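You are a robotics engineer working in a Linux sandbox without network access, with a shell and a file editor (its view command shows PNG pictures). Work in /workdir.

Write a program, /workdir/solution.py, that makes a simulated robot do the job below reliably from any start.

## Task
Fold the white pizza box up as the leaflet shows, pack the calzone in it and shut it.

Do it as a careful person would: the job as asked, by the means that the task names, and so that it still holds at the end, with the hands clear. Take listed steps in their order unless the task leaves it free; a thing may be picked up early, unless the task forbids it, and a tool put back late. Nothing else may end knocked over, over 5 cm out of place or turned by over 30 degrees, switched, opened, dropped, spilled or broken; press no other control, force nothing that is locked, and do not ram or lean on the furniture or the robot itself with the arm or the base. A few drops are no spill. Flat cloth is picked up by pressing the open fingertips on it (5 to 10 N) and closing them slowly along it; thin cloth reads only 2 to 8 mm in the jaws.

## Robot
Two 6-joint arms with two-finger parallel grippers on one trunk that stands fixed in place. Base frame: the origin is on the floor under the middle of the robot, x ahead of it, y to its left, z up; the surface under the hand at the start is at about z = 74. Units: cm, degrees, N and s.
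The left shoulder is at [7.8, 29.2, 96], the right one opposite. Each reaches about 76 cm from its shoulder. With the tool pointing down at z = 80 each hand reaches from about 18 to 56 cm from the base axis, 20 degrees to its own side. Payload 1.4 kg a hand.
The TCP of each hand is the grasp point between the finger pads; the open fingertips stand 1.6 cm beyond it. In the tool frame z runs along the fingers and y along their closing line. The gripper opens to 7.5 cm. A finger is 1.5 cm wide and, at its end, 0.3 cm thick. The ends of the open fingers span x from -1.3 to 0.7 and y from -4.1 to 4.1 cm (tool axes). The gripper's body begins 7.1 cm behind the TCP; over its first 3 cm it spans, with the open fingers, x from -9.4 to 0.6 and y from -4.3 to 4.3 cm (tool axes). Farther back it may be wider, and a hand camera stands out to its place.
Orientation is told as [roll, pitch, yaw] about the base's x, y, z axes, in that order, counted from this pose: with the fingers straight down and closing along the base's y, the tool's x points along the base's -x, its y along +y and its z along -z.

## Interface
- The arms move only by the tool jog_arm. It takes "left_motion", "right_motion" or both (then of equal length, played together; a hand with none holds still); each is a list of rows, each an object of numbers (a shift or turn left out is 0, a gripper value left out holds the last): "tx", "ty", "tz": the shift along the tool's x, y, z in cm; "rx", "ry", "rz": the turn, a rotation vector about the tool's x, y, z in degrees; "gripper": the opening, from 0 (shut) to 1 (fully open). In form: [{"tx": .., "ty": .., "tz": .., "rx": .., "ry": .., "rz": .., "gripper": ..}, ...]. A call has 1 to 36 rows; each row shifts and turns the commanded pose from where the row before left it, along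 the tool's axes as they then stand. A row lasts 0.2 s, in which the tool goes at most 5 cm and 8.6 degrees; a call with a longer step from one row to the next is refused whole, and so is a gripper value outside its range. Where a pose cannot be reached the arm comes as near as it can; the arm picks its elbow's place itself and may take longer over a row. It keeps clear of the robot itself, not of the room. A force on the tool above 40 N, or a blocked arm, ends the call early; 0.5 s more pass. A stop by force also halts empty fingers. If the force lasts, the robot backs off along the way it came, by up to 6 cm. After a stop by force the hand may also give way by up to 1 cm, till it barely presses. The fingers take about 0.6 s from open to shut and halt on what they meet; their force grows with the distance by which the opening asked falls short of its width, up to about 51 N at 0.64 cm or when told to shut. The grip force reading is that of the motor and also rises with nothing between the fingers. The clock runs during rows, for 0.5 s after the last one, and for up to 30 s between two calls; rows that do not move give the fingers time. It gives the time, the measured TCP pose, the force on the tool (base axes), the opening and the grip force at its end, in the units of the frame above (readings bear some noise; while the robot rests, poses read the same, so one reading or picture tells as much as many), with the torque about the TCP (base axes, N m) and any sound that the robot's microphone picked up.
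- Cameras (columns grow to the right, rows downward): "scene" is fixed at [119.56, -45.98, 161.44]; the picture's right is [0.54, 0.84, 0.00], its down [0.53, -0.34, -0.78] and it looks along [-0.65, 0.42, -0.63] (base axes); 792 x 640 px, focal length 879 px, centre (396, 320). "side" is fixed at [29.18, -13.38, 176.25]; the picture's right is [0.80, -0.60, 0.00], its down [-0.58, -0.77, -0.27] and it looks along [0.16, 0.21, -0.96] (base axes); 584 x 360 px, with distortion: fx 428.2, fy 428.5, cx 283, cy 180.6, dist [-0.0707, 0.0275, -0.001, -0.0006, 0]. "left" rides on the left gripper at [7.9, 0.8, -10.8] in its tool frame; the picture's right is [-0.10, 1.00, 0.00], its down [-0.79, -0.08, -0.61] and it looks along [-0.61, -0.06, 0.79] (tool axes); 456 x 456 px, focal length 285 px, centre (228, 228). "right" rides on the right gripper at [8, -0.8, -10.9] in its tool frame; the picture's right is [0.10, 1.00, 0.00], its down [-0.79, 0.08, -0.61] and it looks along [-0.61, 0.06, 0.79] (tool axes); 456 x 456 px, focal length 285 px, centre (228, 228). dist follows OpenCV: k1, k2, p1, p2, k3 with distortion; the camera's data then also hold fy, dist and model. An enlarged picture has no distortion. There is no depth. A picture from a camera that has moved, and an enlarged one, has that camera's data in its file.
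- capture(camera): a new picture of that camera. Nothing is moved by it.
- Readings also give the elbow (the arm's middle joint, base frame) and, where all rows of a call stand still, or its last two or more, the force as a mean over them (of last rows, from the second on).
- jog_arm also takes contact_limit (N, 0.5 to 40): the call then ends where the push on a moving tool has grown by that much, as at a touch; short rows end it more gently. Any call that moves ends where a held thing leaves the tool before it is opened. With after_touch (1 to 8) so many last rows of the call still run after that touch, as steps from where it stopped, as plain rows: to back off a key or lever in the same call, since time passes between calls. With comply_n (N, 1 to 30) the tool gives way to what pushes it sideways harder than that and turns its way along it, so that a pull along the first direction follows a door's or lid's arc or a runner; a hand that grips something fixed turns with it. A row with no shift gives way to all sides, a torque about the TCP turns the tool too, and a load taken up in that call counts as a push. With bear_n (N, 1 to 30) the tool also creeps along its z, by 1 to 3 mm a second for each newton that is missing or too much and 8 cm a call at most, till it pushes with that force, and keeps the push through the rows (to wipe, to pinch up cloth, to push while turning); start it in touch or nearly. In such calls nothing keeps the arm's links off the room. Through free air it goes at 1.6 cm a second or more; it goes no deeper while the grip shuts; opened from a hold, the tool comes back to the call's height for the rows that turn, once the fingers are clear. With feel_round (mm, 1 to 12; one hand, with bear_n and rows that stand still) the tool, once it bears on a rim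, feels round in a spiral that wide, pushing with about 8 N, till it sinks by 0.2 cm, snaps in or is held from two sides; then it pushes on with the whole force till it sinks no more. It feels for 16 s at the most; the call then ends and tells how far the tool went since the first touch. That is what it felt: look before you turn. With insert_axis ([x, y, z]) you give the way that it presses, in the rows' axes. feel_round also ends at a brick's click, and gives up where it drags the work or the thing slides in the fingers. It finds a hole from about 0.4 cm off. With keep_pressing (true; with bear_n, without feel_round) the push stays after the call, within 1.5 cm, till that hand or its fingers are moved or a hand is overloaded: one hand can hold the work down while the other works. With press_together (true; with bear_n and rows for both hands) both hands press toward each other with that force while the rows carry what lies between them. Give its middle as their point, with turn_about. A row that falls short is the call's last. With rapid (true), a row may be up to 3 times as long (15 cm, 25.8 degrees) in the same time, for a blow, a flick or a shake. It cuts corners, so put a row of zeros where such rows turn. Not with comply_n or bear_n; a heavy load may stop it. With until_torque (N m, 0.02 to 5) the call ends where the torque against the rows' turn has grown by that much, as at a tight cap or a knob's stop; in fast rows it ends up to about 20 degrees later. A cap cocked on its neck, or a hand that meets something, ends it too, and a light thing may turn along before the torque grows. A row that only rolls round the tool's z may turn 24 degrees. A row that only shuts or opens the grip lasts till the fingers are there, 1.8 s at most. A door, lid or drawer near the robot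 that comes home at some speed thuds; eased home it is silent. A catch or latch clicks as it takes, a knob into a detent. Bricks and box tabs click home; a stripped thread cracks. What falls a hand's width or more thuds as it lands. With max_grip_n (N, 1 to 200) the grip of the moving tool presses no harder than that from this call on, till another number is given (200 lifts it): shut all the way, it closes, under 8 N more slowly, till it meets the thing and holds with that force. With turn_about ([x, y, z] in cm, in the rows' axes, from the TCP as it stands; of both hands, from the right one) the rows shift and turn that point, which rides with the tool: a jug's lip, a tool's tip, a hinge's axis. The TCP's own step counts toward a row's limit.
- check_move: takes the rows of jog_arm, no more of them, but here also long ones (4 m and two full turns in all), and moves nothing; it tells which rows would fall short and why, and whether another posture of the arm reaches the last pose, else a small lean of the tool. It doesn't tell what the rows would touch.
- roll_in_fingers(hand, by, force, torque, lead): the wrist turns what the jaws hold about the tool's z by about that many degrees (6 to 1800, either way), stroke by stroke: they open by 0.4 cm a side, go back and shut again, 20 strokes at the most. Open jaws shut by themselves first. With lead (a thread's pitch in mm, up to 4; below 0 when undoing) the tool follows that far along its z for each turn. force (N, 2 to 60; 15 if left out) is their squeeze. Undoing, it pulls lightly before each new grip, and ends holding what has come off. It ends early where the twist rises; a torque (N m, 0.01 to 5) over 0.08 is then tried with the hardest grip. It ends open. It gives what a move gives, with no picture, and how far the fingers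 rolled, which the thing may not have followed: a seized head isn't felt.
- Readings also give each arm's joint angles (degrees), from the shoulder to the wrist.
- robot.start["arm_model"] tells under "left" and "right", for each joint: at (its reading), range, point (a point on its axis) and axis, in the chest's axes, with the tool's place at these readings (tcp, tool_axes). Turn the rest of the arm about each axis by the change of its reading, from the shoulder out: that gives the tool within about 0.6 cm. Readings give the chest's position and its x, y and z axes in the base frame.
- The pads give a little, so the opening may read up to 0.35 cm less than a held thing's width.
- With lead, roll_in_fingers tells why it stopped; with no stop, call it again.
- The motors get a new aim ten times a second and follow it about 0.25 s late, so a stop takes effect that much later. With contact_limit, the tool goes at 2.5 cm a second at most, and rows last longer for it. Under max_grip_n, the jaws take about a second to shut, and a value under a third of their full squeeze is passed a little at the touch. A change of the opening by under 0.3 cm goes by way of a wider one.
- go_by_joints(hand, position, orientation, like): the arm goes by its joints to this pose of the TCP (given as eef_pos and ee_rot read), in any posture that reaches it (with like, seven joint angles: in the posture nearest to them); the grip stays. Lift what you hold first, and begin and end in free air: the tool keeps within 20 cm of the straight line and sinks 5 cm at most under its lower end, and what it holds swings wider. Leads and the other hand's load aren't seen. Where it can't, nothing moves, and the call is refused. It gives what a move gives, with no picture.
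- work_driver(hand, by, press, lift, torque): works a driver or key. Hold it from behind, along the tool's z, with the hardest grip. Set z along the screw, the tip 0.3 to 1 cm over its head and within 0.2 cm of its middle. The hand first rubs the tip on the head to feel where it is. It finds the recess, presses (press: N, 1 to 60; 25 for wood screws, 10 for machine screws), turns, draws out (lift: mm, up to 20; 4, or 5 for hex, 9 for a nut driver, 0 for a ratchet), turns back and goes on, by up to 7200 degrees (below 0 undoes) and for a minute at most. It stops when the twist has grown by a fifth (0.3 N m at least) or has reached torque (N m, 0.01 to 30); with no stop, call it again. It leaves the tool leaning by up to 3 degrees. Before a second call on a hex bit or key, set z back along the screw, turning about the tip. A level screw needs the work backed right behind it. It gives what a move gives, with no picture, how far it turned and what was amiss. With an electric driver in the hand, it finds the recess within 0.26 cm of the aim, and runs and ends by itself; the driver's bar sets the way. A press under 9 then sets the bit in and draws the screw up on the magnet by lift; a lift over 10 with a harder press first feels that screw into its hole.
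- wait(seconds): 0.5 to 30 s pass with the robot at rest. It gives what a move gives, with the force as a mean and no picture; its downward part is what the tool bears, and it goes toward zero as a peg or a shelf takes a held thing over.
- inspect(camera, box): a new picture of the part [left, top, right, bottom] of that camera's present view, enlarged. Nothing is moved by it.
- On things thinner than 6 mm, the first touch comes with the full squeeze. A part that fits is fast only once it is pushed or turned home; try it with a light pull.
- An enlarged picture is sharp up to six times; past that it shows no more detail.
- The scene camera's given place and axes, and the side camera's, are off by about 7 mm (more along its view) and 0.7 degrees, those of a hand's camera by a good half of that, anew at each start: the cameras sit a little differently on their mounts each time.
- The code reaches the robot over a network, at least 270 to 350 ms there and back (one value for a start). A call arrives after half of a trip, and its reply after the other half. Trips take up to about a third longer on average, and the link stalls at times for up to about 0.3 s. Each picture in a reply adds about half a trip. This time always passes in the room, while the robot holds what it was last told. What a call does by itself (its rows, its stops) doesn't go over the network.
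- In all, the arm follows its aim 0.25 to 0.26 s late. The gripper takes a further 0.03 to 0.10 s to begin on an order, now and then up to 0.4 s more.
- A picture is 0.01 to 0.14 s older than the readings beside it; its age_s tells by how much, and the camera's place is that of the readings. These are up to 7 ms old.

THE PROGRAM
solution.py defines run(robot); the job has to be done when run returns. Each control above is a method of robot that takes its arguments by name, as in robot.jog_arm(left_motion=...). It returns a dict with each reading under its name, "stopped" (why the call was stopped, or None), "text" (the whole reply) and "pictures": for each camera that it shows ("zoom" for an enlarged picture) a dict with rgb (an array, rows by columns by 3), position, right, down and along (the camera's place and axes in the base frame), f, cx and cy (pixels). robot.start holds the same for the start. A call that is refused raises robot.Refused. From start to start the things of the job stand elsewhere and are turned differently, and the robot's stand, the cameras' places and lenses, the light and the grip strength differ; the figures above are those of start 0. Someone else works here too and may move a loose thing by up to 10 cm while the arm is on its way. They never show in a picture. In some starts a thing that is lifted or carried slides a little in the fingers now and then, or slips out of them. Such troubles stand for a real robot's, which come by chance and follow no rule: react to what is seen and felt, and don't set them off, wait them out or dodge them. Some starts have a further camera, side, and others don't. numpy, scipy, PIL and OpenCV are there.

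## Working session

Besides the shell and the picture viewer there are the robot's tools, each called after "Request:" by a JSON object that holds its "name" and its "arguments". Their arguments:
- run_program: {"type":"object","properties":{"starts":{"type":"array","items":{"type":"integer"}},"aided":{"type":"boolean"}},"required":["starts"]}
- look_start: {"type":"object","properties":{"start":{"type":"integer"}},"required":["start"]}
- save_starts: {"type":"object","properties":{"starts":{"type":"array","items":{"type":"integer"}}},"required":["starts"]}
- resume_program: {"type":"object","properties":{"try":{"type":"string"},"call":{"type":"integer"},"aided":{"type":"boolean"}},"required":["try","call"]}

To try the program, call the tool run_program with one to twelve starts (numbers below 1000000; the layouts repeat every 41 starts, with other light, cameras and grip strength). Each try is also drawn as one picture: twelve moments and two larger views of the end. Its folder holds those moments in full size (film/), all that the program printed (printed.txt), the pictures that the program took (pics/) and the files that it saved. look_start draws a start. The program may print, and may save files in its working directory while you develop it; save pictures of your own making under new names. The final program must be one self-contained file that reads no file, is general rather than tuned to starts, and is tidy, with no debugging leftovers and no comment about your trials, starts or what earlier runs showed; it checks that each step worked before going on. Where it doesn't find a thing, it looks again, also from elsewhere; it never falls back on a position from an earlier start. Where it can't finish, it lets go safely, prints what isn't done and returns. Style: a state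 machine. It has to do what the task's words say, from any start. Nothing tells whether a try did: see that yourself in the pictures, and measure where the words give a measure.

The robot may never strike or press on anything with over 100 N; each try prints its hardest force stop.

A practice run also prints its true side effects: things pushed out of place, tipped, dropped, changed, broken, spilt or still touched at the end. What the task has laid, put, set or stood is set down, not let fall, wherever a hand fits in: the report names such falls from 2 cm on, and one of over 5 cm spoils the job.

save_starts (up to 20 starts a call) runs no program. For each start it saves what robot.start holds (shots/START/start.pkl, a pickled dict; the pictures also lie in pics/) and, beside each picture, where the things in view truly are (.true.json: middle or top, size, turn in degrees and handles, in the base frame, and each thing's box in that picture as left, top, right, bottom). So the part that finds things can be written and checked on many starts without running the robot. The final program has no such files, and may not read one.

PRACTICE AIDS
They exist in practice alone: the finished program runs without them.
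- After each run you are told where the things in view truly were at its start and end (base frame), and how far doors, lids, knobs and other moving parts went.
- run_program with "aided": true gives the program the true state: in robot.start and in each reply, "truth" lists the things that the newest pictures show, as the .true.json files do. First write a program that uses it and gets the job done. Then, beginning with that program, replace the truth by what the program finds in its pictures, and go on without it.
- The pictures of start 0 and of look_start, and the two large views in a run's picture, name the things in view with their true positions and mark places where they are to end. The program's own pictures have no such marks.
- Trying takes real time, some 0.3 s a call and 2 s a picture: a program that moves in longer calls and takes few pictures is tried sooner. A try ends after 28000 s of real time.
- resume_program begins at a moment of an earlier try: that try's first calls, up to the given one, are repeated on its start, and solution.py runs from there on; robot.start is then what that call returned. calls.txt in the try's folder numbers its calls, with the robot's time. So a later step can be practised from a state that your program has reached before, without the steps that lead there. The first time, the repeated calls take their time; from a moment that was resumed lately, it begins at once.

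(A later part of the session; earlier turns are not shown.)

Request:
{"name": "run_program", "arguments": {"starts": [164,165,172,173,175,179,180,181,182,184,185,187], "aided": true}}

```text
start 164: the program ran to its end; ended at 1676 s after 892 calls; force stops 0; side effects: none; picture: runs/089_start164/film.png
truly, at the start (base frame, cm): white pizza box middle [35.4, 15.1, 74.1], turned 70.0 degrees; calzone middle [58.7, -9.1, 76.7], turned -80.0 degrees; white pizza box inside top [35.2, 15.1, 74.3], turned 70.0 degrees; white pizza box right side middle [39.3, 25.7, 74.1], turned to 0.0 degrees (shut 90.0, open 0.0); white pizza box right back ear middle [28.2, 29.7, 74.1], turned to 0.0 degrees (shut 90.0, open 0.0); white pizza box back wall middle [24.3, 19.1, 74.1], turned to -0.0 degrees (shut 90.0, open 0.0); white pizza box right front ear middle [50.3, 21.6, 74.1], turned to -0.0 degrees (shut 90.0, open 0.0); white pizza box front wall middle [46.5, 11.0, 74.1], turned to -0.0 degrees (shut 90.0, open 0.0); white pizza box left side middle [31.5, 4.5, 74.1], turned to 0.0 degrees (shut 90.0, open 0.0); white pizza box left back ear middle [20.5, 8.5, 74.1], turned to 0.0 degrees (shut 90.0, open 0.0); white pizza box right lid wing middle [16.9, 32.8, 74.1], turned to 0.0 degrees (shut 90.0, open 0.0); white pizza box lid middle [13.7, 23.0, 74.1], turned to 0.0 degrees (shut 90.0, open 0.0); white pizza box wall top middle [49.3, 10.0, 74.1], turned to -0.0 degrees (shut 90.0, open 0.0); pizza box leaflet middle [56.5, 37.6, 87.3], turned -55.0 degrees; white pizza box inner wall middle [52.1, 9.0, 74.1], turned to -0.0 degrees (shut 90.0, open 0.0); white pizza box left front ear middle [42.5, 0.4, 74.1], turned to -0.0 degrees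 (shut 90.0, open 0.0)
truly, at the end (base frame, cm): white pizza box middle [34.5, -4.4, 74.1], turned 0.0 degrees; calzone middle [34.9, -2.8, 75.8], turned -60.0 degrees; white pizza box inside top [34.5, -4.2, 74.3], turned 0.0 degrees; pizza box leaflet middle [56.5, 37.6, 87.3], turned -55.0 degrees; white pizza box wall top middle [34.5, -13.2, 79.5], turned to 86.1 degrees (shut 90.0, open 0.0); white pizza box left front ear middle [28.8, -13.2, 76.8], turned to 89.6 degrees (shut 90.0, open 0.0); white pizza box front wall middle [34.5, -13.5, 76.8], turned to 89.5 degrees (shut 90.0, open 0.0); white pizza box inner wall middle [34.5, -12.8, 76.9], turned to 93.1 degrees (shut 90.0, open 0.0); white pizza box lid flap middle [34.5, -12.4, 76.6], turned to 85.4 degrees (shut 90.0, open 0.0); white pizza box right front ear middle [40.2, -13.2, 76.7], turned to 89.6 degrees (shut 90.0, open 0.0)
truly, parts that move: white pizza box right side turns from 90 (shut) to 0 (open) degrees: 0 at the start, 0 to 154.6 on the way, 91 at the end; white pizza box right back ear turns from 90 (shut) to 0 (open) degrees: 0 at the start, -58.2 to 154.8 on the way, 91.5 at the end; white pizza box back wall turns from 90 (shut) to 0 (open) degrees: -0 at the start, -0.8 to 90.5 on the way, 87.8 at the end; white pizza box right front ear turns from 90 (shut) to 0 (open) degrees: -0 at the start, -58.2 to 156.6 on the way, 89.6 at the end; white pizza box front wall turns from 90 (shut) to 0 (open) degrees: -0 at the start, -7.6 to 90.7 on the way, 89.5 at the end; white pizza box left side turns from 90 (shut) to 0 (open) degrees: 0 at the start, 0 to 144.4 on the way, 89.6 at the end; white pizza box left back ear turns from 90 (shut) to 0 (open) degrees: 0 at the start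, -22.9 to 150.4 on the way, 89.5 at the end; white pizza box right lid wing turns from 90 (shut) to 0 (open) degrees: 0 at the start, 0 to 161.7 on the way, 96.4 at the end

start 165: the program ran to its end; ended at 1702 s after 949 calls; force stops 0; side effects: takeout box front is still touched; picture: runs/089_start165/film.png
truly, at the start (base frame, cm): white pizza box middle [46.9, 19.1, 74.1], turned 75.0 degrees; calzone middle [69.1, -7.4, 76.7], turned 170.0 degrees; white pizza box inside top [46.7, 19.2, 74.3], turned 75.0 degrees; white pizza box back wall middle [35.5, 22.2, 74.1], turned to -0.0 degrees (shut 90.0, open 0.0); white pizza box left back ear middle [32.6, 11.3, 74.1], turned to 0.0 degrees (shut 90.0, open 0.0); white pizza box lid middle [24.6, 25.2, 74.1], turned to 0.0 degrees (shut 90.0, open 0.0); white pizza box right back ear middle [38.5, 33.1, 74.1], turned to 0.0 degrees (shut 90.0, open 0.0); white pizza box left lid wing middle [21.5, 15.4, 74.1], turned to 0.0 degrees (shut 90.0, open 0.0); white pizza box left side middle [43.9, 8.2, 74.1], turned to 0.0 degrees (shut 90.0, open 0.0); white pizza box right lid wing middle [26.9, 35.2, 74.1], turned to 0.0 degrees (shut 90.0, open 0.0); white pizza box right side middle [49.9, 30.0, 74.1], turned to 0.0 degrees (shut 90.0, open 0.0); white pizza box lid flap middle [14.1, 28.0, 74.1], turned to 0.0 degrees (shut 90.0, open 0.0); white pizza box front wall middle [58.3, 16.0, 74.1], turned to -0.0 degrees (shut 90.0, open 0.0); white pizza box left front ear middle [55.3, 5.1, 74.1], turned to -0.0 degrees (shut 90.0, open 0.0); white pizza box wall top middle [61.2, 15.2, 74.1], turned to -0.0 degrees (shut 90.0, open 0.0); white pizza box right front ear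 middle [61.2, 26.9, 74.1], turned to -0.0 degrees (shut 90.0, open 0.0)
truly, at the end (base frame, cm): white pizza box middle [43.4, -3.0, 74.1], turned 7.0 degrees; calzone middle [43.4, -3.6, 75.8], turned -84.0 degrees; white pizza box inside top [43.4, -2.8, 74.3], turned 7.0 degrees; white pizza box front wall middle [44.6, -12.1, 76.8], turned to 89.5 degrees (shut 90.0, open 0.0); white pizza box wall top middle [44.5, -11.8, 79.5], turned to 85.7 degrees (shut 90.0, open 0.0); white pizza box inner wall middle [44.5, -11.4, 76.9], turned to 93.5 degrees (shut 90.0, open 0.0); white pizza box left front ear middle [38.8, -12.5, 76.9], turned to 89.6 degrees (shut 90.0, open 0.0); white pizza box right front ear middle [50.2, -11.0, 76.8], turned to 89.6 degrees (shut 90.0, open 0.0); white pizza box lid flap middle [42.5, 3.5, 96.7], turned to 29.8 degrees (shut 90.0, open 0.0); white pizza box left side middle [34.8, -4.1, 76.8], turned to 89.0 degrees (shut 90.0, open 0.0); white pizza box right side middle [52.0, -1.9, 76.8], turned to 89.1 degrees (shut 90.0, open 0.0); white pizza box lid middle [42.1, 7.2, 86.7], turned to 52.4 degrees (shut 90.0, open 0.0); white pizza box left lid wing middle [34.0, 4.0, 86.5], turned to 85.0 degrees (shut 90.0, open 0.0); white pizza box right lid wing middle [50.3, 6.1, 86.5], turned to 95.3 degrees (shut 90.0, open 0.0); white pizza box right back ear middle [48.0, 6.3, 76.8], turned to 93.9 degrees (shut 90.0, open 0.0); white pizza box left back ear middle [36.5, 5.0, 76.9], turned to 89.7 degrees (shut 90.0, open 0.0)
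truly, parts that move: white pizza box back wall turns from 90 (shut) to 0 (open) degrees: -0 at the start, -0.1 to 90.5 on the way, 68.5 at the end; white pizza box left back ear turns from 90 (shut) to 0 (open) degrees: 0 at the start, -48.2 to 150 on the way, 89.7 at the end; white pizza box lid turns from 90 (shut) to 0 (open) degrees: 0 at the start, -3.4 to 89.4 on the way, 52.4 at the end; white pizza box right back ear turns from 90 (shut) to 0 (open) degrees: 0 at the start, -27.5 to 157.2 on the way, 93.9 at the end; white pizza box left lid wing turns from 90 (shut) to 0 (open) degrees: 0 at the start, 0 to 161.1 on the way, 85 at the end; white pizza box left side turns from 90 (shut) to 0 (open) degrees: 0 at the start, 0 to 151.7 on the way, 89 at the end; white pizza box right lid wing turns from 90 (shut) to 0 (open) degrees: 0 at the start, 0 to 162 on the way, 95.3 at the end; white pizza box right side turns from 90 (shut) to 0 (open) degrees: 0 at the start, 0 to 146.1 on the way, 89.1 at the end

start 172: the program ran to its end; ended at 98 s after 41 calls; force stops 0; side effects: none; picture: runs/089_start172/film.png
truly, at the start (base frame, cm): white pizza box middle [32.0, 7.9, 74.1], turned 24.0 degrees; calzone middle [60.7, -10.1, 76.7], turned -115.0 degrees; white pizza box inside top [31.9, 8.0, 74.3], turned 24.0 degrees; white pizza box left front ear middle [26.4, -7.5, 74.1], turned to 0.0 degrees (shut 90.0, open 0.0); white pizza box back wall middle [27.2, 18.7, 74.1], turned to -0.0 degrees (shut 90.0, open 0.0); white pizza box inner wall middle [39.2, -8.4, 74.1], turned to 0.0 degrees (shut 90.0, open 0.0); white pizza box wall top middle [38.0, -5.7, 74.1], turned to 0.0 degrees (shut 90.0, open 0.0); white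 pizza box right side middle [42.4, 12.4, 74.1], turned to -0.0 degrees (shut 90.0, open 0.0); white pizza box front wall middle [36.8, -3.0, 74.1], turned to 0.0 degrees (shut 90.0, open 0.0); white pizza box right back ear middle [37.6, 23.2, 74.2], turned to 0.0 degrees (shut 90.0, open 0.0); white pizza box left side middle [21.7, 3.3, 74.1], turned to -0.0 degrees (shut 90.0, open 0.0); white pizza box left back ear middle [16.9, 14.1, 74.2], turned to 0.0 degrees (shut 90.0, open 0.0); white pizza box lid middle [22.7, 29.0, 74.1], turned to 0.0 degrees (shut 90.0, open 0.0); white pizza box right front ear middle [47.1, 1.7, 74.1], turned to 0.0 degrees (shut 90.0, open 0.0); white pizza box right lid wing middle [31.9, 33.5, 74.1], turned to -0.0 degrees (shut 90.0, open 0.0); white pizza box left lid wing middle [13.1, 25.2, 74.1], turned to 0.0 degrees (shut 90.0, open 0.0)
truly, at the end (base frame, cm): white pizza box middle [32.0, 7.9, 74.1], turned 24.0 degrees; calzone middle [60.7, -10.1, 76.7], turned -115.0 degrees; white pizza box inside top [31.9, 8.0, 74.3], turned 24.0 degrees; white pizza box lid middle [22.7, 29.0, 74.1], turned to 0.0 degrees (shut 90.0, open 0.0); white pizza box right lid wing middle [31.9, 33.5, 74.1], turned to -0.0 degrees (shut 90.0, open 0.0); white pizza box back wall middle [27.2, 18.7, 74.1], turned to -0.0 degrees (shut 90.0, open 0.0); white pizza box lid flap middle [18.3, 38.9, 74.1], turned to 0.0 degrees (shut 90.0, open 0.0); white pizza box left front ear middle [26.4, -7.5, 74.1], turned to 0.0 degrees (shut 90.0, open 0.0); white pizza box left lid wing middle [13.1, 25.2, 74.1], turned to 0.0 degrees (shut 90.0, open 0.0); white pizza box right back ear middle [37.6, 23.2, 74.2], turned to 0.0 degrees (shut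 90.0, open 0.0); white pizza box left side middle [21.7, 3.3, 74.1], turned to -0.0 degrees (shut 90.0, open 0.0); white pizza box left back ear middle [16.9, 14.1, 74.2], turned to 0.0 degrees (shut 90.0, open 0.0); white pizza box front wall middle [36.8, -3.0, 74.1], turned to 0.0 degrees (shut 90.0, open 0.0); white pizza box wall top middle [38.0, -5.7, 74.1], turned to 0.0 degrees (shut 90.0, open 0.0); pizza box leaflet middle [39.9, 46.2, 87.3], turned -27.0 degrees; white pizza box inner wall middle [39.2, -8.4, 74.1], turned to 0.0 degrees (shut 90.0, open 0.0)
truly, parts that move: white pizza box left front ear turns from 90 (shut) to 0 (open) degrees: 0 at the start, 0 to 0 on the way, 0 at the end; white pizza box back wall turns from 90 (shut) to 0 (open) degrees: -0 at the start, -0 to -0 on the way, -0 at the end; white pizza box inner wall turns from 90 (shut) to 0 (open) degrees: 0 at the start, 0 to 0 on the way, 0 at the end; white pizza box wall top turns from 90 (shut) to 0 (open) degrees: 0 at the start, 0 to 0 on the way, 0 at the end; white pizza box right side turns from 90 (shut) to 0 (open) degrees: -0 at the start, -0 to -0 on the way, -0 at the end; white pizza box front wall turns from 90 (shut) to 0 (open) degrees: 0 at the start, 0 to 0 on the way, 0 at the end; white pizza box right back ear turns from 90 (shut) to 0 (open) degrees: 0 at the start, 0 to 0 on the way, 0 at the end; white pizza box left side turns from 90 (shut) to 0 (open) degrees: -0 at the start, -0 to -0 on the way, -0 at the end

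start 173: the program ran to its end; ended at 1492 s after 829 calls; force stops 0; side effects: none; picture: runs/089_start173/film.png
truly, at the start (base frame, cm): white pizza box middle [51.3, 17.8, 74.1], turned 15.0 degrees; calzone middle [60.4, -15.1, 76.7], turned 172.0 degrees; white pizza box inside top [51.2, 18.0, 74.3], turned 15.0 degrees; white pizza box left back ear middle [37.3, 26.1, 74.1], turned to 0.0 degrees (shut 90.0, open 0.0); white pizza box left side middle [40.4, 14.8, 74.1], turned to 0.0 degrees (shut 90.0, open 0.0); white pizza box back wall middle [48.2, 29.2, 74.1], turned to -0.0 degrees (shut 90.0, open 0.0); white pizza box left lid wing middle [35.2, 37.7, 74.1], turned to 0.0 degrees (shut 90.0, open 0.0); white pizza box lid middle [45.2, 40.1, 74.1], turned to 0.0 degrees (shut 90.0, open 0.0); white pizza box left front ear middle [43.5, 3.5, 74.1], turned to -0.0 degrees (shut 90.0, open 0.0); white pizza box front wall middle [54.4, 6.4, 74.1], turned to -0.0 degrees (shut 90.0, open 0.0); white pizza box right back ear middle [59.1, 32.1, 74.1], turned to 0.0 degrees (shut 90.0, open 0.0); white pizza box right side middle [62.2, 20.8, 74.1], turned to -0.0 degrees (shut 90.0, open 0.0); white pizza box wall top middle [55.2, 3.5, 74.1], turned to -0.0 degrees (shut 90.0, open 0.0); white pizza box right lid wing middle [55.0, 43.2, 74.1], turned to 0.0 degrees (shut 90.0, open 0.0); white pizza box lid flap middle [42.3, 50.5, 74.1], turned to 0.0 degrees (shut 90.0, open 0.0); white pizza box inner wall middle [56.0, 0.7, 74.1], turned to -0.0 degrees (shut 90.0, open 0.0)
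truly, at the end (base frame, cm): white pizza box middle [47.1, 13.6, 74.1], turned -28.0 degrees; calzone middle [60.4, -15.1, 76.7], turned 172.0 degrees; white pizza box inside top [47.2, 13.7, 74.3], turned -28.0 degrees; white pizza box left back ear middle [45.9, 24.1, 77.1], turned to 92.5 degrees (shut 90.0, open 0.0); white pizza box inner wall middle [41.6, 3.3, 81.3], turned to 57.1 degrees (shut 90.0, open 0.0); white pizza box right back ear middle [56.4, 18.4, 77.0], turned to 93.4 degrees (shut 90.0, open 0.0); white pizza box back wall middle [52.7, 24.0, 74.2], turned to 0.1 degrees (shut 90.0, open 0.0); white pizza box left side middle [39.2, 17.8, 76.8], turned to 83.6 degrees (shut 90.0, open 0.0); white pizza box wall top middle [41.1, 2.5, 78.7], turned to 5.0 degrees (shut 90.0, open 0.0); white pizza box right front ear middle [48.1, 3.0, 77.0], turned to 89.4 degrees (shut 90.0, open 0.0); white pizza box right side middle [54.9, 9.4, 76.8], turned to 85.9 degrees (shut 90.0, open 0.0); white pizza box front wall middle [42.0, 4.1, 76.3], turned to 52.4 degrees (shut 90.0, open 0.0); white pizza box left front ear middle [37.6, 8.6, 77.1], turned to 88.1 degrees (shut 90.0, open 0.0); white pizza box lid middle [58.1, 34.0, 74.2], turned to -0.1 degrees (shut 90.0, open 0.0); white pizza box left lid wing middle [49.2, 39.1, 74.2], turned to 0.1 degrees (shut 90.0, open 0.0); white pizza box right lid wing middle [67.3, 29.4, 74.2], turned to 0.1 degrees (shut 90.0, open 0.0)
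truly, parts that move: white pizza box left back ear turns from 90 (shut) to 0 (open) degrees: 0 at the start, -11.8 to 155.6 on the way, 92.5 at the end; white pizza box left side turns from 90 (shut) to 0 (open) degrees: 0 at the start, 0 to 140.4 on the way, 83.6 at the end; white pizza box back wall turns from 90 (shut) to 0 (open) degrees: -0 at the start, -5.4 to 0.5 on the way, 0.1 at the end; white pizza box left lid wing turns from 90 (shut) to 0 (open) degrees: 0 at the start, 0 to 0.2 on the way, 0.1 at the end; white pizza box lid turns from 90 (shut) to 0 (open) degrees: 0 at the start, -0.5 to 4.2 on the way, -0.1 at the end; white pizza box left front ear turns from 90 (shut) to 0 (open) degrees: -0 at the start, -11.8 to 147.5 on the way, 88.1 at the end; white pizza box front wall turns from 90 (shut) to 0 (open) degrees: -0 at the start, -0.3 to 91.5 on the way, 52.4 at the end; white pizza box right back ear turns from 90 (shut) to 0 (open) degrees: 0 at the start, -23.8 to 156.7 on the way, 93.4 at the end

start 175: the program ran to its end; ended at 1782 s after 977 calls; force stops 0; side effects: none; picture: runs/089_start175/film.png
truly, at the start (base frame, cm): white pizza box middle [48.7, 18.7, 74.1], turned -17.0 degrees; calzone middle [59.5, -19.1, 76.7], turned 72.0 degrees; white pizza box inside top [48.7, 18.8, 74.3], turned -17.0 degrees; white pizza box left side middle [37.8, 21.9, 74.1], turned to 0.0 degrees (shut 90.0, open 0.0); white pizza box left front ear middle [34.5, 10.6, 74.1], turned to -0.0 degrees (shut 90.0, open 0.0); white pizza box left back ear middle [41.2, 33.2, 74.1], turned to 0.0 degrees (shut 90.0, open 0.0); white pizza box front wall middle [45.3, 7.3, 74.1], turned to -0.0 degrees (shut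 90.0, open 0.0); white pizza box wall top middle [44.5, 4.5, 74.1], turned to -0.0 degrees (shut 90.0, open 0.0); white pizza box back wall middle [52.1, 30.0, 74.1], turned to -0.0 degrees (shut 90.0, open 0.0); white pizza box inner wall middle [43.6, 1.6, 74.1], turned to -0.0 degrees (shut 90.0, open 0.0); white pizza box left lid wing middle [45.6, 44.1, 74.1], turned to 0.0 degrees (shut 90.0, open 0.0); white pizza box right side middle [59.5, 15.4, 74.1], turned to 0.0 degrees (shut 90.0, open 0.0); white pizza box right front ear middle [56.2, 4.2, 74.1], turned to -0.0 degrees (shut 90.0, open 0.0); white pizza box lid middle [55.3, 40.8, 74.1], turned to 0.0 degrees (shut 90.0, open 0.0); white pizza box right back ear middle [62.9, 26.7, 74.1], turned to 0.0 degrees (shut 90.0, open 0.0); white pizza box right lid wing middle [65.3, 38.2, 74.1], turned to 0.0 degrees (shut 90.0, open 0.0)
truly, at the end (base frame, cm): white pizza box middle [47.0, -3.5, 74.1], turned 5.0 degrees; calzone middle [46.9, -2.6, 75.8], turned 80.0 degrees; white pizza box inside top [47.0, -3.3, 74.3], turned 5.0 degrees; white pizza box wall top middle [47.8, -12.3, 79.5], turned to 87.0 degrees (shut 90.0, open 0.0); white pizza box lid flap middle [46.2, 5.0, 97.4], turned to 1.1 degrees (shut 90.0, open 0.0); white pizza box front wall middle [47.8, -12.6, 76.8], turned to 89.5 degrees (shut 90.0, open 0.0); white pizza box inner wall middle [47.8, -11.9, 76.9], turned to 92.2 degrees (shut 90.0, open 0.0); white pizza box left front ear middle [42.1, -12.8, 76.8], turned to 89.6 degrees (shut 90.0, open 0.0); white pizza box right front ear middle [53.5, -11.7, 76.9], turned to 89.6 degrees (shut 90.0, open 0.0); white pizza box lid middle [46.0, 7.2, 86.8], turned to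 50.8 degrees (shut 90.0, open 0.0); white pizza box left side middle [38.3, -4.2, 76.8], turned to 89.2 degrees (shut 90.0, open 0.0); white pizza box left lid wing middle [38.2, 4.4, 86.7], turned to 95.3 degrees (shut 90.0, open 0.0); white pizza box right side middle [55.6, -2.7, 76.8], turned to 89.0 degrees (shut 90.0, open 0.0); serving board middle [60.3, -19.8, 74.6], turned -22.0 degrees; white pizza box right lid wing middle [54.5, 5.9, 86.7], turned to 85.1 degrees (shut 90.0, open 0.0); white pizza box left back ear middle [40.5, 4.8, 76.8], turned to 89.5 degrees (shut 90.0, open 0.0)
truly, parts that move: white pizza box left side turns from 90 (shut) to 0 (open) degrees: 0 at the start, 0 to 155 on the way, 89.2 at the end; white pizza box left front ear turns from 90 (shut) to 0 (open) degrees: -0 at the start, -59.4 to 148.5 on the way, 89.6 at the end; white pizza box left back ear turns from 90 (shut) to 0 (open) degrees: 0 at the start, -59.4 to 150 on the way, 89.5 at the end; white pizza box front wall turns from 90 (shut) to 0 (open) degrees: -0 at the start, -0.1 to 90.8 on the way, 89.5 at the end; white pizza box wall top turns from 90 (shut) to 0 (open) degrees: -0 at the start, -0.1 to 88.8 on the way, 87 at the end; white pizza box back wall turns from 90 (shut) to 0 (open) degrees: -0 at the start, -0.5 to 90.5 on the way, 68.4 at the end; white pizza box inner wall turns from 90 (shut) to 0 (open) degrees: -0 at the start, -0 to 126.3 on the way, 92.2 at the end; white pizza box left lid wing turns from 90 (shut) to 0 (open) degrees: 0 at the start, 0 to 160.8 on the way, 95.3 at the end

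start 179: the program ran to its end; ended at 1974 s after 1103 calls; force stops 0; side effects: none; picture: runs/089_start179/film.png
truly, at the start (base frame, cm): white pizza box middle [46.3, 18.6, 74.1], turned 2.0 degrees; calzone middle [52.7, -19.8, 76.7], turned -129.0 degrees; white pizza box inside top [46.2, 18.7, 74.3], turned 2.0 degrees; white pizza box left lid wing middle [35.0, 41.6, 74.1], turned to 0.0 degrees (shut 90.0, open 0.0); white pizza box lid flap middle [44.9, 52.5, 74.1], turned to 0.0 degrees (shut 90.0, open 0.0); white pizza box lid middle [45.3, 41.7, 74.1], turned to 0.0 degrees (shut 90.0, open 0.0); white pizza box left back ear middle [34.5, 29.9, 74.1], turned to 0.0 degrees (shut 90.0, open 0.0); white pizza box right lid wing middle [55.6, 42.4, 74.1], turned to 0.0 degrees (shut 90.0, open 0.0); white pizza box back wall middle [45.8, 30.4, 74.1], turned to -0.0 degrees (shut 90.0, open 0.0); serving board middle [52.6, -19.8, 74.6], turned 141.0 degrees; white pizza box right back ear middle [57.1, 30.8, 74.1], turned to 0.0 degrees (shut 90.0, open 0.0); white pizza box left side middle [34.9, 18.1, 74.1], turned to -0.0 degrees (shut 90.0, open 0.0)
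truly, at the end (base frame, cm): white pizza box middle [50.0, 8.3, 74.1], turned -171.0 degrees; calzone middle [50.3, 7.3, 75.8], turned -82.0 degrees; white pizza box inside top [50.1, 8.1, 74.3], turned -171.0 degrees; white pizza box lid flap middle [52.4, -6.4, 97.1], turned to 3.7 degrees (shut 90.0, open 0.0); white pizza box wall top middle [48.6, 17.0, 79.5], turned to 86.0 degrees (shut 90.0, open 0.0); white pizza box right front ear middle [43.0, 16.1, 76.8], turned to 89.6 degrees (shut 90.0, open 0.0); white pizza box right lid wing middle [43.8, -4.8, 86.8], turned to 88.6 degrees (shut 90.0, open 0.0); white pizza box front wall middle [48.6, 17.3, 76.8], turned to 89.5 degrees (shut 90.0, open 0.0); white pizza box inner wall middle [48.7, 16.6, 76.9], turned to 93.2 degrees (shut 90.0, open 0.0)
truly, parts that move: white pizza box left lid wing turns from 90 (shut) to 0 (open) degrees: 0 at the start, 0 to 156.3 on the way, 88.3 at the end; white pizza box lid flap turns from 90 (shut) to 0 (open) degrees: 0 at the start, -15.8 to 106.8 on the way, 3.7 at the end; white pizza box lid turns from 90 (shut) to 0 (open) degrees: 0 at the start, -5 to 91.9 on the way, 55 at the end; white pizza box left back ear turns from 90 (shut) to 0 (open) degrees: 0 at the start, -18.4 to 159.1 on the way, 89.3 at the end; white pizza box right lid wing turns from 90 (shut) to 0 (open) degrees: 0 at the start, 0 to 161.1 on the way, 88.6 at the end; white pizza box back wall turns from 90 (shut) to 0 (open) degrees: -0 at the start, -1.1 to 90.5 on the way, 52 at the end; white pizza box right back ear turns from 90 (shut) to 0 (open) degrees: 0 at the start, -59.4 to 154 on the way, 90.2 at the end; white pizza box left side turns from 90 (shut) to 0 (open) degrees: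 -0 at the start, -0 to 142.8 on the way, 89.9 at the end

start 180: the program ran to its end; ended at 1729 s after 935 calls; force stops 0; side effects: none; picture: runs/089_start180/film.png
truly, at the start (base frame, cm): white pizza box middle [35.1, 16.4, 74.1], turned -17.0 degrees; calzone middle [54.6, -19.5, 76.7], turned 132.0 degrees; white pizza box inside top [35.2, 16.6, 74.3], turned -17.0 degrees; white pizza box left back ear middle [27.8, 31.0, 74.1], turned to 0.0 degrees (shut 90.0, open 0.0); white pizza box back wall middle [38.6, 27.7, 74.1], turned to -0.0 degrees (shut 90.0, open 0.0); white pizza box left side middle [24.3, 19.8, 74.1], turned to 0.0 degrees (shut 90.0, open 0.0); white pizza box left lid wing middle [32.2, 41.9, 74.1], turned to 0.0 degrees (shut 90.0, open 0.0); white pizza box lid middle [42.0, 38.5, 74.1], turned to 0.0 degrees (shut 90.0, open 0.0); white pizza box right back ear middle [49.4, 24.3, 74.1], turned to 0.0 degrees (shut 90.0, open 0.0); white pizza box left front ear middle [20.8, 8.5, 74.1], turned to -0.0 degrees (shut 90.0, open 0.0); white pizza box right side middle [45.9, 13.1, 74.1], turned to 0.0 degrees (shut 90.0, open 0.0); white pizza box front wall middle [31.6, 5.1, 74.1], turned to -0.0 degrees (shut 90.0, open 0.0); white pizza box wall top middle [30.7, 2.3, 74.1], turned to -0.0 degrees (shut 90.0, open 0.0); white pizza box right lid wing middle [51.9, 35.8, 74.1], turned to 0.0 degrees (shut 90.0, open 0.0); white pizza box inner wall middle [29.8, -0.5, 74.1], turned to -0.0 degrees (shut 90.0, open 0.0); white pizza box right front ear middle [42.4, 1.8, 74.1], turned to -0.0 degrees (shut 90.0, open 0.0)
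truly, at the end (base frame, cm): white pizza box middle [32.0, -19.2, 74.1], turned 9.0 degrees; calzone middle [32.1, -18.8, 75.8], turned 130.0 degrees; white pizza box left back ear middle [24.9, -11.4, 76.8], turned to 89.6 degrees (shut 90.0, open 0.0); white pizza box back wall middle [30.5, -10.1, 76.8], turned to 87.8 degrees (shut 90.0, open 0.0); white pizza box lid middle [31.9, -18.5, 79.1], turned to 94.4 degrees (shut 90.0, open 0.0); white pizza box left lid wing middle [24.2, -20.1, 77.1], turned to 99.7 degrees (shut 90.0, open 0.0); white pizza box left side middle [23.4, -20.6, 76.8], turned to 89.6 degrees (shut 90.0, open 0.0); white pizza box right back ear middle [36.2, -9.6, 76.8], turned to 90.0 degrees (shut 90.0, open 0.0); white pizza box right lid wing middle [39.9, -17.5, 77.0], turned to 94.1 degrees (shut 90.0, open 0.0); white pizza box right side middle [40.5, -17.8, 76.8], turned to 89.7 degrees (shut 90.0, open 0.0); white pizza box wall top middle [33.4, -28.0, 79.5], turned to 81.8 degrees (shut 90.0, open 0.0); white pizza box left front ear middle [27.8, -28.9, 76.8], turned to 89.6 degrees (shut 90.0, open 0.0); white pizza box lid flap middle [33.3, -27.1, 76.6], turned to 85.4 degrees (shut 90.0, open 0.0); white pizza box inner wall middle [33.4, -27.6, 76.9], turned to 97.3 degrees (shut 90.0, open 0.0); white pizza box front wall middle [33.5, -28.3, 76.8], turned to 89.5 degrees (shut 90.0, open 0.0); white pizza box right front ear middle [39.1, -27.0, 76.8], turned to 89.6 degrees (shut 90.0, open 0.0)
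truly, parts that move: white pizza box left back ear turns from 90 (shut) to 0 (open) degrees: 0 at the start, -34.9 to 150.8 on the way, 89.6 at the end; white pizza box back wall turns from 90 (shut) to 0 (open) degrees: -0 at the start, -0.7 to 90.5 on the way, 87.8 at the end; white pizza box left side turns from 90 (shut) to 0 (open) degrees: 0 at the start, 0 to 149.2 on the way, 89.6 at the end; white pizza box left lid wing turns from 90 (shut) to 0 (open) degrees: 0 at the start, 0 to 168.2 on the way, 99.7 at the end; white pizza box lid turns from 90 (shut) to 0 (open) degrees: 0 at the start, -2.5 to 94.4 on the way, 94.4 at the end; white pizza box right back ear turns from 90 (shut) to 0 (open) degrees: 0 at the start, -8 to 160.1 on the way, 90 at the end; white pizza box left front ear turns from 90 (shut) to 0 (open) degrees: -0 at the start, -38.4 to 150.4 on the way, 89.6 at the end; white pizza box right side turns from 90 (shut) to 0 (open) degrees: 0 at the start, 0 to 138.6 on the way, 89.7 at the end

start 181: the program ran to its end; ended at 1566 s after 851 calls; force stops 1, the hardest at 48 N; side effects: takeout box lid is still touched; picture: runs/089_start181/film.png
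truly, at the start (base frame, cm): white pizza box middle [26.8, 15.2, 74.1], turned 61.0 degrees; calzone middle [53.9, -8.3, 76.7], turned -40.0 degrees; white pizza box inside top [26.6, 15.3, 74.3], turned 61.0 degrees; white pizza box right side middle [32.3, 25.1, 74.1], turned to 0.0 degrees (shut 90.0, open 0.0); white pizza box right back ear middle [22.0, 30.8, 74.1], turned to 0.0 degrees (shut 90.0, open 0.0); white pizza box back wall middle [16.4, 20.9, 74.1], turned to -0.0 degrees (shut 90.0, open 0.0); pizza box leaflet middle [48.2, 40.4, 87.3], turned -38.0 degrees; white pizza box right front ear middle [42.5, 19.4, 74.1], turned to -0.0 degrees (shut 90.0, open 0.0); white pizza box front wall middle [37.1, 9.4, 74.1], turned to -0.0 degrees (shut 90.0, open 0.0); white pizza box right lid wing middle [11.2, 35.6, 74.1], turned to 0.0 degrees (shut 90.0, open 0.0); white pizza box wall top middle [39.7, 8.0, 74.1], turned to -0.0 degrees (shut 90.0, open 0.0); white pizza box lid middle [6.5, 26.4, 74.1], turned to 0.0 degrees (shut 90.0, open 0.0); white pizza box left side middle [21.3, 5.3, 74.1], turned to 0.0 degrees (shut 90.0, open 0.0); white pizza box left back ear middle [11.0, 11.0, 74.1], turned to 0.0 degrees (shut 90.0, open 0.0); white pizza box inner wall middle [42.3, 6.6, 74.1], turned to -0.0 degrees (shut 90.0, open 0.0); white pizza box left front ear middle [31.5, -0.4, 74.1], turned to -0.0 degrees (shut 90.0, open 0.0)
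truly, at the end (base frame, cm): white pizza box middle [29.2, -7.6, 74.1], turned 7.0 degrees; calzone middle [29.6, -7.4, 75.8], turned 81.0 degrees; white pizza box inside top [29.2, -7.5, 74.3], turned 7.0 degrees; white pizza box lid flap middle [30.2, -15.3, 88.2], turned to 2.9 degrees (shut 90.0, open 0.0); white pizza box lid middle [29.0, -5.7, 83.4], turned to 68.3 degrees (shut 90.0, open 0.0); white pizza box wall top middle [30.3, -16.4, 79.5], turned to 81.4 degrees (shut 90.0, open 0.0); white pizza box left lid wing middle [21.3, -7.9, 81.7], turned to 97.7 degrees (shut 90.0, open 0.0); white pizza box front wall middle [30.3, -16.7, 76.8], turned to 89.5 degrees (shut 90.0, open 0.0); white pizza box right lid wing middle [37.2, -6.0, 81.7], turned to 93.0 degrees (shut 90.0, open 0.0); white pizza box inner wall middle [30.2, -16.0, 76.9], turned to 97.7 degrees (shut 90.0, open 0.0); white pizza box right front ear middle [35.9, -15.7, 76.8], turned to 89.6 degrees (shut 90.0, open 0.0); white pizza box left front ear middle [24.6, -17.1, 76.8], turned to 89.6 degrees (shut 90.0, open 0.0); white pizza box left side middle [20.6, -8.7, 76.8], turned to 89.2 degrees (shut 90.0, open 0.0); white pizza box right side middle [37.8, -6.6, 76.8], turned to 90.9 degrees (shut 90.0, open 0.0); white pizza box back wall middle [28.1, 1.7, 76.8], turned to 84.6 degrees (shut 90.0, open 0.0); white pizza box left back ear middle [22.4, 0.5, 76.8], turned to 89.2 degrees (shut 90.0, open 0.0)
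truly, parts that move: white pizza box right side turns from 90 (shut) to 0 (open) degrees: 0 at the start, 0 to 155.5 on the way, 90.9 at the end; white pizza box right back ear turns from 90 (shut) to 0 (open) degrees: 0 at the start, -61.2 to 154 on the way, 90 at the end; white pizza box back wall turns from 90 (shut) to 0 (open) degrees: -0 at the start, -8 to 90.5 on the way, 84.6 at the end; white pizza box right front ear turns from 90 (shut) to 0 (open) degrees: -0 at the start, -61.3 to 157.8 on the way, 89.6 at the end; white pizza box front wall turns from 90 (shut) to 0 (open) degrees: -0 at the start, -0.2 to 90.6 on the way, 89.5 at the end; white pizza box right lid wing turns from 90 (shut) to 0 (open) degrees: 0 at the start, 0 to 160.4 on the way, 93 at the end; white pizza box wall top turns from 90 (shut) to 0 (open) degrees: -0 at the start, -0.1 to 86.8 on the way, 81.4 at the end; white pizza box lid turns from 90 (shut) to 0 (open) degrees: 0 at the start, -2.4 to 91.6 on the way, 68.3 at the end

start 182: the program ran to its end; ended at 2224 s after 1199 calls; force stops 0; side effects: takeout box lid is still touched; picture: runs/089_start182/film.png
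truly, at the start (base frame, cm): white pizza box middle [48.8, 18.2, 74.1], turned -30.0 degrees; calzone middle [48.1, -22.5, 76.7], turned 129.0 degrees; white pizza box inside top [48.8, 18.4, 74.3], turned -30.0 degrees; white pizza box left front ear middle [33.1, 13.8, 74.1], turned to -0.0 degrees (shut 90.0, open 0.0); white pizza box left side middle [39.0, 24.0, 74.1], turned to 0.0 degrees (shut 90.0, open 0.0); white pizza box front wall middle [42.8, 8.0, 74.1], turned to -0.0 degrees (shut 90.0, open 0.0); white pizza box wall top middle [41.3, 5.4, 74.1], turned to -0.0 degrees (shut 90.0, open 0.0); serving board middle [48.1, -22.5, 74.6], turned 39.0 degrees; white pizza box inner wall middle [39.8, 2.9, 74.1], turned to -0.0 degrees (shut 90.0, open 0.0); white pizza box left back ear middle [45.0, 34.1, 74.1], turned to 0.0 degrees (shut 90.0, open 0.0); white pizza box back wall middle [54.7, 28.4, 74.1], turned to -0.0 degrees (shut 90.0, open 0.0); white pizza box right front ear middle [52.6, 2.4, 74.1], turned to -0.0 degrees (shut 90.0, open 0.0); white pizza box right side middle [58.5, 12.5, 74.1], turned to 0.0 degrees (shut 90.0, open 0.0); white pizza box left lid wing middle [51.8, 43.7, 74.1], turned to 0.0 degrees (shut 90.0, open 0.0)
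truly, at the end (base frame, cm): white pizza box middle [43.4, 5.6, 74.1], turned 24.0 degrees; calzone middle [42.3, 3.7, 75.8], turned 22.0 degrees; white pizza box inside top [43.4, 5.8, 74.3], turned 24.0 degrees; white pizza box right lid wing middle [47.2, 17.0, 84.1], turned to 94.5 degrees (shut 90.0, open 0.0); white pizza box lid middle [39.0, 15.6, 84.5], turned to 85.3 degrees (shut 90.0, open 0.0); white pizza box lid flap middle [40.6, 12.1, 94.6], turned to 3.4 degrees (shut 90.0, open 0.0); white pizza box left lid wing middle [32.5, 10.5, 84.1], turned to 95.2 degrees (shut 90.0, open 0.0); white pizza box right back ear middle [45.5, 15.4, 76.9], turned to 104.5 degrees (shut 90.0, open 0.0); white pizza box back wall middle [38.8, 16.2, 75.3], turned to 25.0 degrees (shut 90.0, open 0.0); white pizza box left side middle [35.5, 2.1, 76.8], turned to 88.6 degrees (shut 90.0, open 0.0); white pizza box left back ear middle [34.8, 10.7, 76.9], turned to 103.6 degrees (shut 90.0, open 0.0); white pizza box right side middle [51.4, 9.2, 76.8], turned to 88.6 degrees (shut 90.0, open 0.0); white pizza box wall top middle [47.0, -2.5, 79.5], turned to 80.3 degrees (shut 90.0, open 0.0); white pizza box left front ear middle [41.7, -4.8, 76.9], turned to 89.9 degrees (shut 90.0, open 0.0); white pizza box inner wall middle [46.9, -2.1, 77.0], turned to 98.8 degrees (shut 90.0, open 0.0); white pizza box front wall middle [47.2, -2.8, 76.8], turned to 89.6 degrees (shut 90.0, open 0.0)
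truly, parts that move: white pizza box left front ear turns from 90 (shut) to 0 (open) degrees: -0 at the start, -39.8 to 146 on the way, 89.9 at the end; white pizza box left side turns from 90 (shut) to 0 (open) degrees: 0 at the start, 0 to 149.5 on the way, 88.6 at the end; white pizza box front wall turns from 90 (shut) to 0 (open) degrees: -0 at the start, -0.4 to 90.6 on the way, 89.6 at the end; white pizza box wall top turns from 90 (shut) to 0 (open) degrees: -0 at the start, -0 to 82.2 on the way, 80.3 at the end; white pizza box inner wall turns from 90 (shut) to 0 (open) degrees: -0 at the start, -0 to 126.8 on the way, 98.8 at the end; white pizza box left back ear turns from 90 (shut) to 0 (open) degrees: 0 at the start, -39.8 to 172 on the way, 103.6 at the end; white pizza box back wall turns from 90 (shut) to 0 (open) degrees: -0 at the start, -0.4 to 90.5 on the way, 25 at the end; white pizza box right front ear turns from 90 (shut) to 0 (open) degrees: -0 at the start, -9.5 to 154.5 on the way, 89.9 at the end

start 184: the program ran to its end; ended at 1684 s after 908 calls; force stops 0; side effects: none; picture: runs/089_start184/film.png
truly, at the start (base frame, cm): white pizza box middle [29.6, 26.7, 74.1], turned 56.0 degrees; calzone middle [60.6, 8.0, 76.7], turned 164.0 degrees; white pizza box inside top [29.4, 26.8, 74.3], turned 56.0 degrees; white pizza box right back ear middle [26.2, 42.7, 74.1], turned to 0.0 degrees (shut 90.0, open 0.0); white pizza box right side middle [35.9, 36.1, 74.1], turned to 0.0 degrees (shut 90.0, open 0.0); pizza box leaflet middle [46.9, 55.4, 87.3], turned -28.0 degrees; white pizza box back wall middle [19.8, 33.4, 74.1], turned to -0.0 degrees (shut 90.0, open 0.0); white pizza box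 right lid wing middle [15.9, 48.4, 74.1], turned to 0.0 degrees (shut 90.0, open 0.0); white pizza box right front ear middle [45.6, 29.5, 74.1], turned to -0.0 degrees (shut 90.0, open 0.0); white pizza box lid middle [10.4, 39.7, 74.1], turned to 0.0 degrees (shut 90.0, open 0.0); white pizza box front wall middle [39.3, 20.1, 74.1], turned to -0.0 degrees (shut 90.0, open 0.0); white pizza box left back ear middle [13.5, 24.0, 74.1], turned to 0.0 degrees (shut 90.0, open 0.0); white pizza box left side middle [23.2, 17.4, 74.1], turned to 0.0 degrees (shut 90.0, open 0.0); white pizza box wall top middle [41.8, 18.4, 74.1], turned to -0.0 degrees (shut 90.0, open 0.0); white pizza box inner wall middle [44.3, 16.8, 74.1], turned to -0.0 degrees (shut 90.0, open 0.0); white pizza box left front ear middle [32.9, 10.8, 74.1], turned to -0.0 degrees (shut 90.0, open 0.0)
truly, at the end (base frame, cm): white pizza box middle [46.7, -7.7, 74.1], turned 7.0 degrees; calzone middle [46.6, -7.7, 75.8], turned 104.0 degrees; white pizza box inside top [46.7, -7.5, 74.3], turned 7.0 degrees; white pizza box wall top middle [47.8, -16.5, 79.5], turned to 85.3 degrees (shut 90.0, open 0.0); white pizza box left side middle [38.1, -8.8, 76.8], turned to 89.2 degrees (shut 90.0, open 0.0); white pizza box left front ear middle [42.1, -17.2, 76.8], turned to 89.6 degrees (shut 90.0, open 0.0); white pizza box inner wall middle [47.7, -16.1, 76.9], turned to 93.9 degrees (shut 90.0, open 0.0); white pizza box front wall middle [47.8, -16.8, 76.8], turned to 89.5 degrees (shut 90.0, open 0.0); white pizza box left lid wing middle [36.3, 5.8, 86.3], turned to 79.8 degrees (shut 90.0, open 0.0); white pizza box left back ear middle [39.8, 0.5, 76.8], turned to 86.7 degrees (shut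 90.0, open 0.0); white pizza box right front ear middle [53.5, -15.7, 76.8], turned to 89.6 degrees (shut 90.0, open 0.0); white pizza box right side middle [55.3, -6.6, 76.8], turned to 89.2 degrees (shut 90.0, open 0.0); white pizza box lid middle [44.6, 8.6, 85.3], turned to 35.2 degrees (shut 90.0, open 0.0); white pizza box right back ear middle [51.3, 1.8, 76.8], turned to 89.0 degrees (shut 90.0, open 0.0); white pizza box back wall middle [45.3, 3.6, 75.7], turned to 34.8 degrees (shut 90.0, open 0.0); white pizza box right lid wing middle [52.7, 7.8, 86.4], turned to 97.0 degrees (shut 90.0, open 0.0)
truly, parts that move: white pizza box right back ear turns from 90 (shut) to 0 (open) degrees: 0 at the start, -34.8 to 164.8 on the way, 89 at the end; white pizza box right side turns from 90 (shut) to 0 (open) degrees: 0 at the start, 0 to 148.4 on the way, 89.2 at the end; white pizza box back wall turns from 90 (shut) to 0 (open) degrees: -0 at the start, -1.4 to 90.5 on the way, 34.8 at the end; white pizza box right lid wing turns from 90 (shut) to 0 (open) degrees: 0 at the start, 0 to 166 on the way, 97 at the end; white pizza box right front ear turns from 90 (shut) to 0 (open) degrees: -0 at the start, -34.9 to 153.8 on the way, 89.6 at the end; white pizza box lid turns from 90 (shut) to 0 (open) degrees: 0 at the start, -3.3 to 92.1 on the way, 35.2 at the end; white pizza box front wall turns from 90 (shut) to 0 (open) degrees: -0 at the start, -5.8 to 90.7 on the way, 89.5 at the end; white pizza box left back ear turns from 90 (shut) to 0 (open) degrees: 0 at the start, -27.9 to 145.5 on the way, 86.7 at the end

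start 185: the program ran to its end; ended at 1915 s after 1002 calls; force stops 1, the hardest at 40 N; side effects: none; picture: runs/089_start185/film.png
truly, at the start (base frame, cm): white pizza box middle [44.7, 6.4, 74.1], turned 65.0 degrees; calzone middle [66.9, -17.8, 76.7], turned 153.0 degrees; white pizza box inside top [44.6, 6.5, 74.3], turned 65.0 degrees; white pizza box back wall middle [34.0, 11.4, 74.1], turned to -0.0 degrees (shut 90.0, open 0.0); white pizza box lid middle [23.7, 16.1, 74.1], turned to -0.0 degrees (shut 90.0, open 0.0); white pizza box right back ear middle [38.8, 21.6, 74.1], turned to 0.0 degrees (shut 90.0, open 0.0); white pizza box right lid wing middle [27.7, 25.6, 74.1], turned to 0.0 degrees (shut 90.0, open 0.0); white pizza box left lid wing middle [19.1, 6.9, 74.1], turned to 0.0 degrees (shut 90.0, open 0.0); white pizza box left back ear middle [29.3, 1.1, 74.1], turned to 0.0 degrees (shut 90.0, open 0.0); white pizza box lid flap middle [13.9, 20.6, 74.1], turned to 0.0 degrees (shut 90.0, open 0.0); white pizza box right side middle [49.4, 16.7, 74.1], turned to -0.0 degrees (shut 90.0, open 0.0); white pizza box left side middle [40.0, -3.8, 74.1], turned to 0.0 degrees (shut 90.0, open 0.0); white pizza box front wall middle [55.5, 1.5, 74.1], turned to -0.0 degrees (shut 90.0, open 0.0); white pizza box right front ear middle [60.1, 11.8, 74.1], turned to -0.0 degrees (shut 90.0, open 0.0); white pizza box left front ear middle [50.7, -8.7, 74.1], turned to -0.0 degrees (shut 90.0, open 0.0); white pizza box wall top middle [58.2, 0.3, 74.1], turned to -0.0 degrees (shut 90.0, open 0.0)
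truly, at the end (base frame, cm): white pizza box middle [49.5, 8.5, 74.1], turned 8.0 degrees; calzone middle [49.9, 8.7, 75.8], turned -176.0 degrees; white pizza box inside top [49.5, 8.7, 74.3], turned 8.0 degrees; white pizza box lid flap middle [48.7, 14.6, 96.1], turned to 50.6 degrees (shut 90.0, open 0.0); white pizza box right lid wing middle [56.4, 17.7, 86.6], turned to 93.6 degrees (shut 90.0, open 0.0); white pizza box wall top middle [50.7, -0.3, 79.5], turned to 88.7 degrees (shut 90.0, open 0.0); white pizza box lid middle [48.1, 18.7, 86.8], turned to 51.7 degrees (shut 90.0, open 0.0); white pizza box left front ear middle [45.0, -1.0, 76.8], turned to 89.6 degrees (shut 90.0, open 0.0); white pizza box front wall middle [50.7, -0.6, 76.8], turned to 89.5 degrees (shut 90.0, open 0.0); white pizza box inner wall middle [50.6, 0.1, 76.9], turned to 90.5 degrees (shut 90.0, open 0.0); white pizza box left lid wing middle [40.7, 15.6, 86.6], turned to 100.6 degrees (shut 90.0, open 0.0); white pizza box right front ear middle [56.4, 0.5, 76.8], turned to 89.6 degrees (shut 90.0, open 0.0); white pizza box left side middle [40.9, 7.4, 76.8], turned to 89.1 degrees (shut 90.0, open 0.0); white pizza box right back ear middle [54.0, 18.1, 76.8], turned to 89.2 degrees (shut 90.0, open 0.0); white pizza box right side middle [58.1, 9.7, 76.8], turned to 89.3 degrees (shut 90.0, open 0.0); white pizza box back wall middle [48.1, 19.2, 76.3], turned to 52.5 degrees (shut 90.0, open 0.0)
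truly, parts that move: white pizza box back wall turns from 90 (shut) to 0 (open) degrees: -0 at the start, -0.5 to 90.5 on the way, 52.5 at the end; white pizza box lid turns from 90 (shut) to 0 (open) degrees: -0 at the start, -2.5 to 86.7 on the way, 51.7 at the end; white pizza box right back ear turns from 90 (shut) to 0 (open) degrees: 0 at the start, -34.2 to 153.8 on the way, 89.2 at the end; white pizza box right lid wing turns from 90 (shut) to 0 (open) degrees: 0 at the start, 0 to 159.6 on the way, 93.6 at the end; white pizza box left lid wing turns from 90 (shut) to 0 (open) degrees: 0 at the start, 0 to 168.6 on the way, 100.6 at the end; white pizza box left back ear turns from 90 (shut) to 0 (open) degrees: 0 at the start, -66.7 to 155.2 on the way, 88.5 at the end; white pizza box lid flap turns from 90 (shut) to 0 (open) degrees: 0 at the start, 0 to 108.3 on the way, 50.6 at the end; white pizza box right side turns from 90 (shut) to 0 (open) degrees: -0 at the start, -0 to 148.2 on the way, 89.3 at the end

start 187: the program ran to its end; ended at 1598 s after 847 calls; force stops 1, the hardest at 40 N; side effects: none; picture: runs/089_start187/film.png
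truly, at the start (base frame, cm): white pizza box middle [32.0, 8.1, 74.1], turned 21.0 degrees; calzone middle [57.7, -12.4, 76.7], turned 161.0 degrees; white pizza box inside top [32.0, 8.3, 74.3], turned 21.0 degrees; white pizza box back wall middle [27.9, 19.2, 74.1], turned to -0.0 degrees (shut 90.0, open 0.0); white pizza box right back ear middle [38.5, 23.1, 74.1], turned to 0.0 degrees (shut 90.0, open 0.0); white pizza box left back ear middle [17.3, 15.1, 74.1], turned to 0.0 degrees (shut 90.0, open 0.0); white pizza box right side middle [42.6, 12.1, 74.1], turned to 0.0 degrees (shut 90.0, open 0.0); white pizza box left side middle [21.5, 4.1, 74.1], turned to 0.0 degrees (shut 90.0, open 0.0); white pizza box lid middle [23.9, 29.8, 74.1], turned to 0.0 degrees (shut 90.0, open 0.0); white pizza box right lid wing middle [33.4, 33.7, 74.1], turned to 0.0 degrees (shut 90.0, open 0.0); white pizza box left lid wing middle [14.1, 26.5, 74.1], turned to 0.0 degrees (shut 90.0, open 0.0); white pizza box front wall middle [36.2, -2.9, 74.1], turned to -0.0 degrees (shut 90.0, open 0.0); white pizza box right front ear middle [46.8, 1.1, 74.1], turned to -0.0 degrees (shut 90.0, open 0.0); white pizza box wall top middle [37.3, -5.7, 74.1], turned to -0.0 degrees (shut 90.0, open 0.0); white pizza box left front ear middle [25.6, -6.9, 74.1], turned to -0.0 degrees (shut 90.0, open 0.0); white pizza box inner wall middle [38.3, -8.5, 74.1], turned to -0.0 degrees (shut 90.0, open 0.0)
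truly, at the end (base frame, cm): white pizza box middle [32.3, -5.5, 74.1], turned 8.0 degrees; calzone middle [32.8, -6.9, 75.8], turned -92.0 degrees; white pizza box inside top [32.2, -5.3, 74.3], turned 8.0 degrees; white pizza box back wall middle [31.0, 3.7, 76.8], turned to 87.8 degrees (shut 90.0, open 0.0); white pizza box left back ear middle [25.3, 2.5, 76.8], turned to 89.7 degrees (shut 90.0, open 0.0); white pizza box right back ear middle [36.7, 4.1, 76.8], turned to 89.7 degrees (shut 90.0, open 0.0); white pizza box lid middle [32.2, -4.8, 79.1], turned to 94.4 degrees (shut 90.0, open 0.0); white pizza box left lid wing middle [24.3, -6.2, 77.0], turned to 96.2 degrees (shut 90.0, open 0.0); white pizza box right lid wing middle [40.2, -3.9, 77.0], turned to 92.4 degrees (shut 90.0, open 0.0); white pizza box left side middle [23.7, -6.7, 76.8], turned to 89.6 degrees (shut 90.0, open 0.0); white pizza box right side middle [40.8, -4.3, 76.8], turned to 89.6 degrees (shut 90.0, open 0.0); white pizza box wall top middle [33.5, -14.2, 79.5], turned to 87.1 degrees (shut 90.0, open 0.0); white pizza box lid flap middle [33.4, -13.4, 76.6], turned to 85.4 degrees (shut 90.0, open 0.0); white pizza box inner wall middle [33.4, -13.9, 76.9], turned to 92.1 degrees (shut 90.0, open 0.0); white pizza box front wall middle [33.5, -14.6, 76.8], turned to 89.5 degrees (shut 90.0, open 0.0); white pizza box left front ear middle [27.8, -15.0, 76.8], turned to 89.6 degrees (shut 90.0, open 0.0)
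truly, parts that move: white pizza box back wall turns from 90 (shut) to 0 (open) degrees: -0 at the start, -0.5 to 90.5 on the way, 87.8 at the end; white pizza box right back ear turns from 90 (shut) to 0 (open) degrees: 0 at the start, -14 to 155.2 on the way, 89.7 at the end; white pizza box left back ear turns from 90 (shut) to 0 (open) degrees: 0 at the start, -19.3 to 158.8 on the way, 89.7 at the end; white pizza box right side turns from 90 (shut) to 0 (open) degrees: 0 at the start, 0 to 141.4 on the way, 89.6 at the end; white pizza box left side turns from 90 (shut) to 0 (open) degrees: 0 at the start, 0 to 143.3 on the way, 89.6 at the end; white pizza box lid turns from 90 (shut) to 0 (open) degrees: 0 at the start, -2.4 to 94.4 on the way, 94.4 at the end; white pizza box right lid wing turns from 90 (shut) to 0 (open) degrees: 0 at the start, 0 to 159.2 on the way, 92.4 at the end; white pizza box left lid wing turns from 90 (shut) to 0 (open) degrees: 0 at the start, 0 to 161.4 on the way, 96.2 at the end
```

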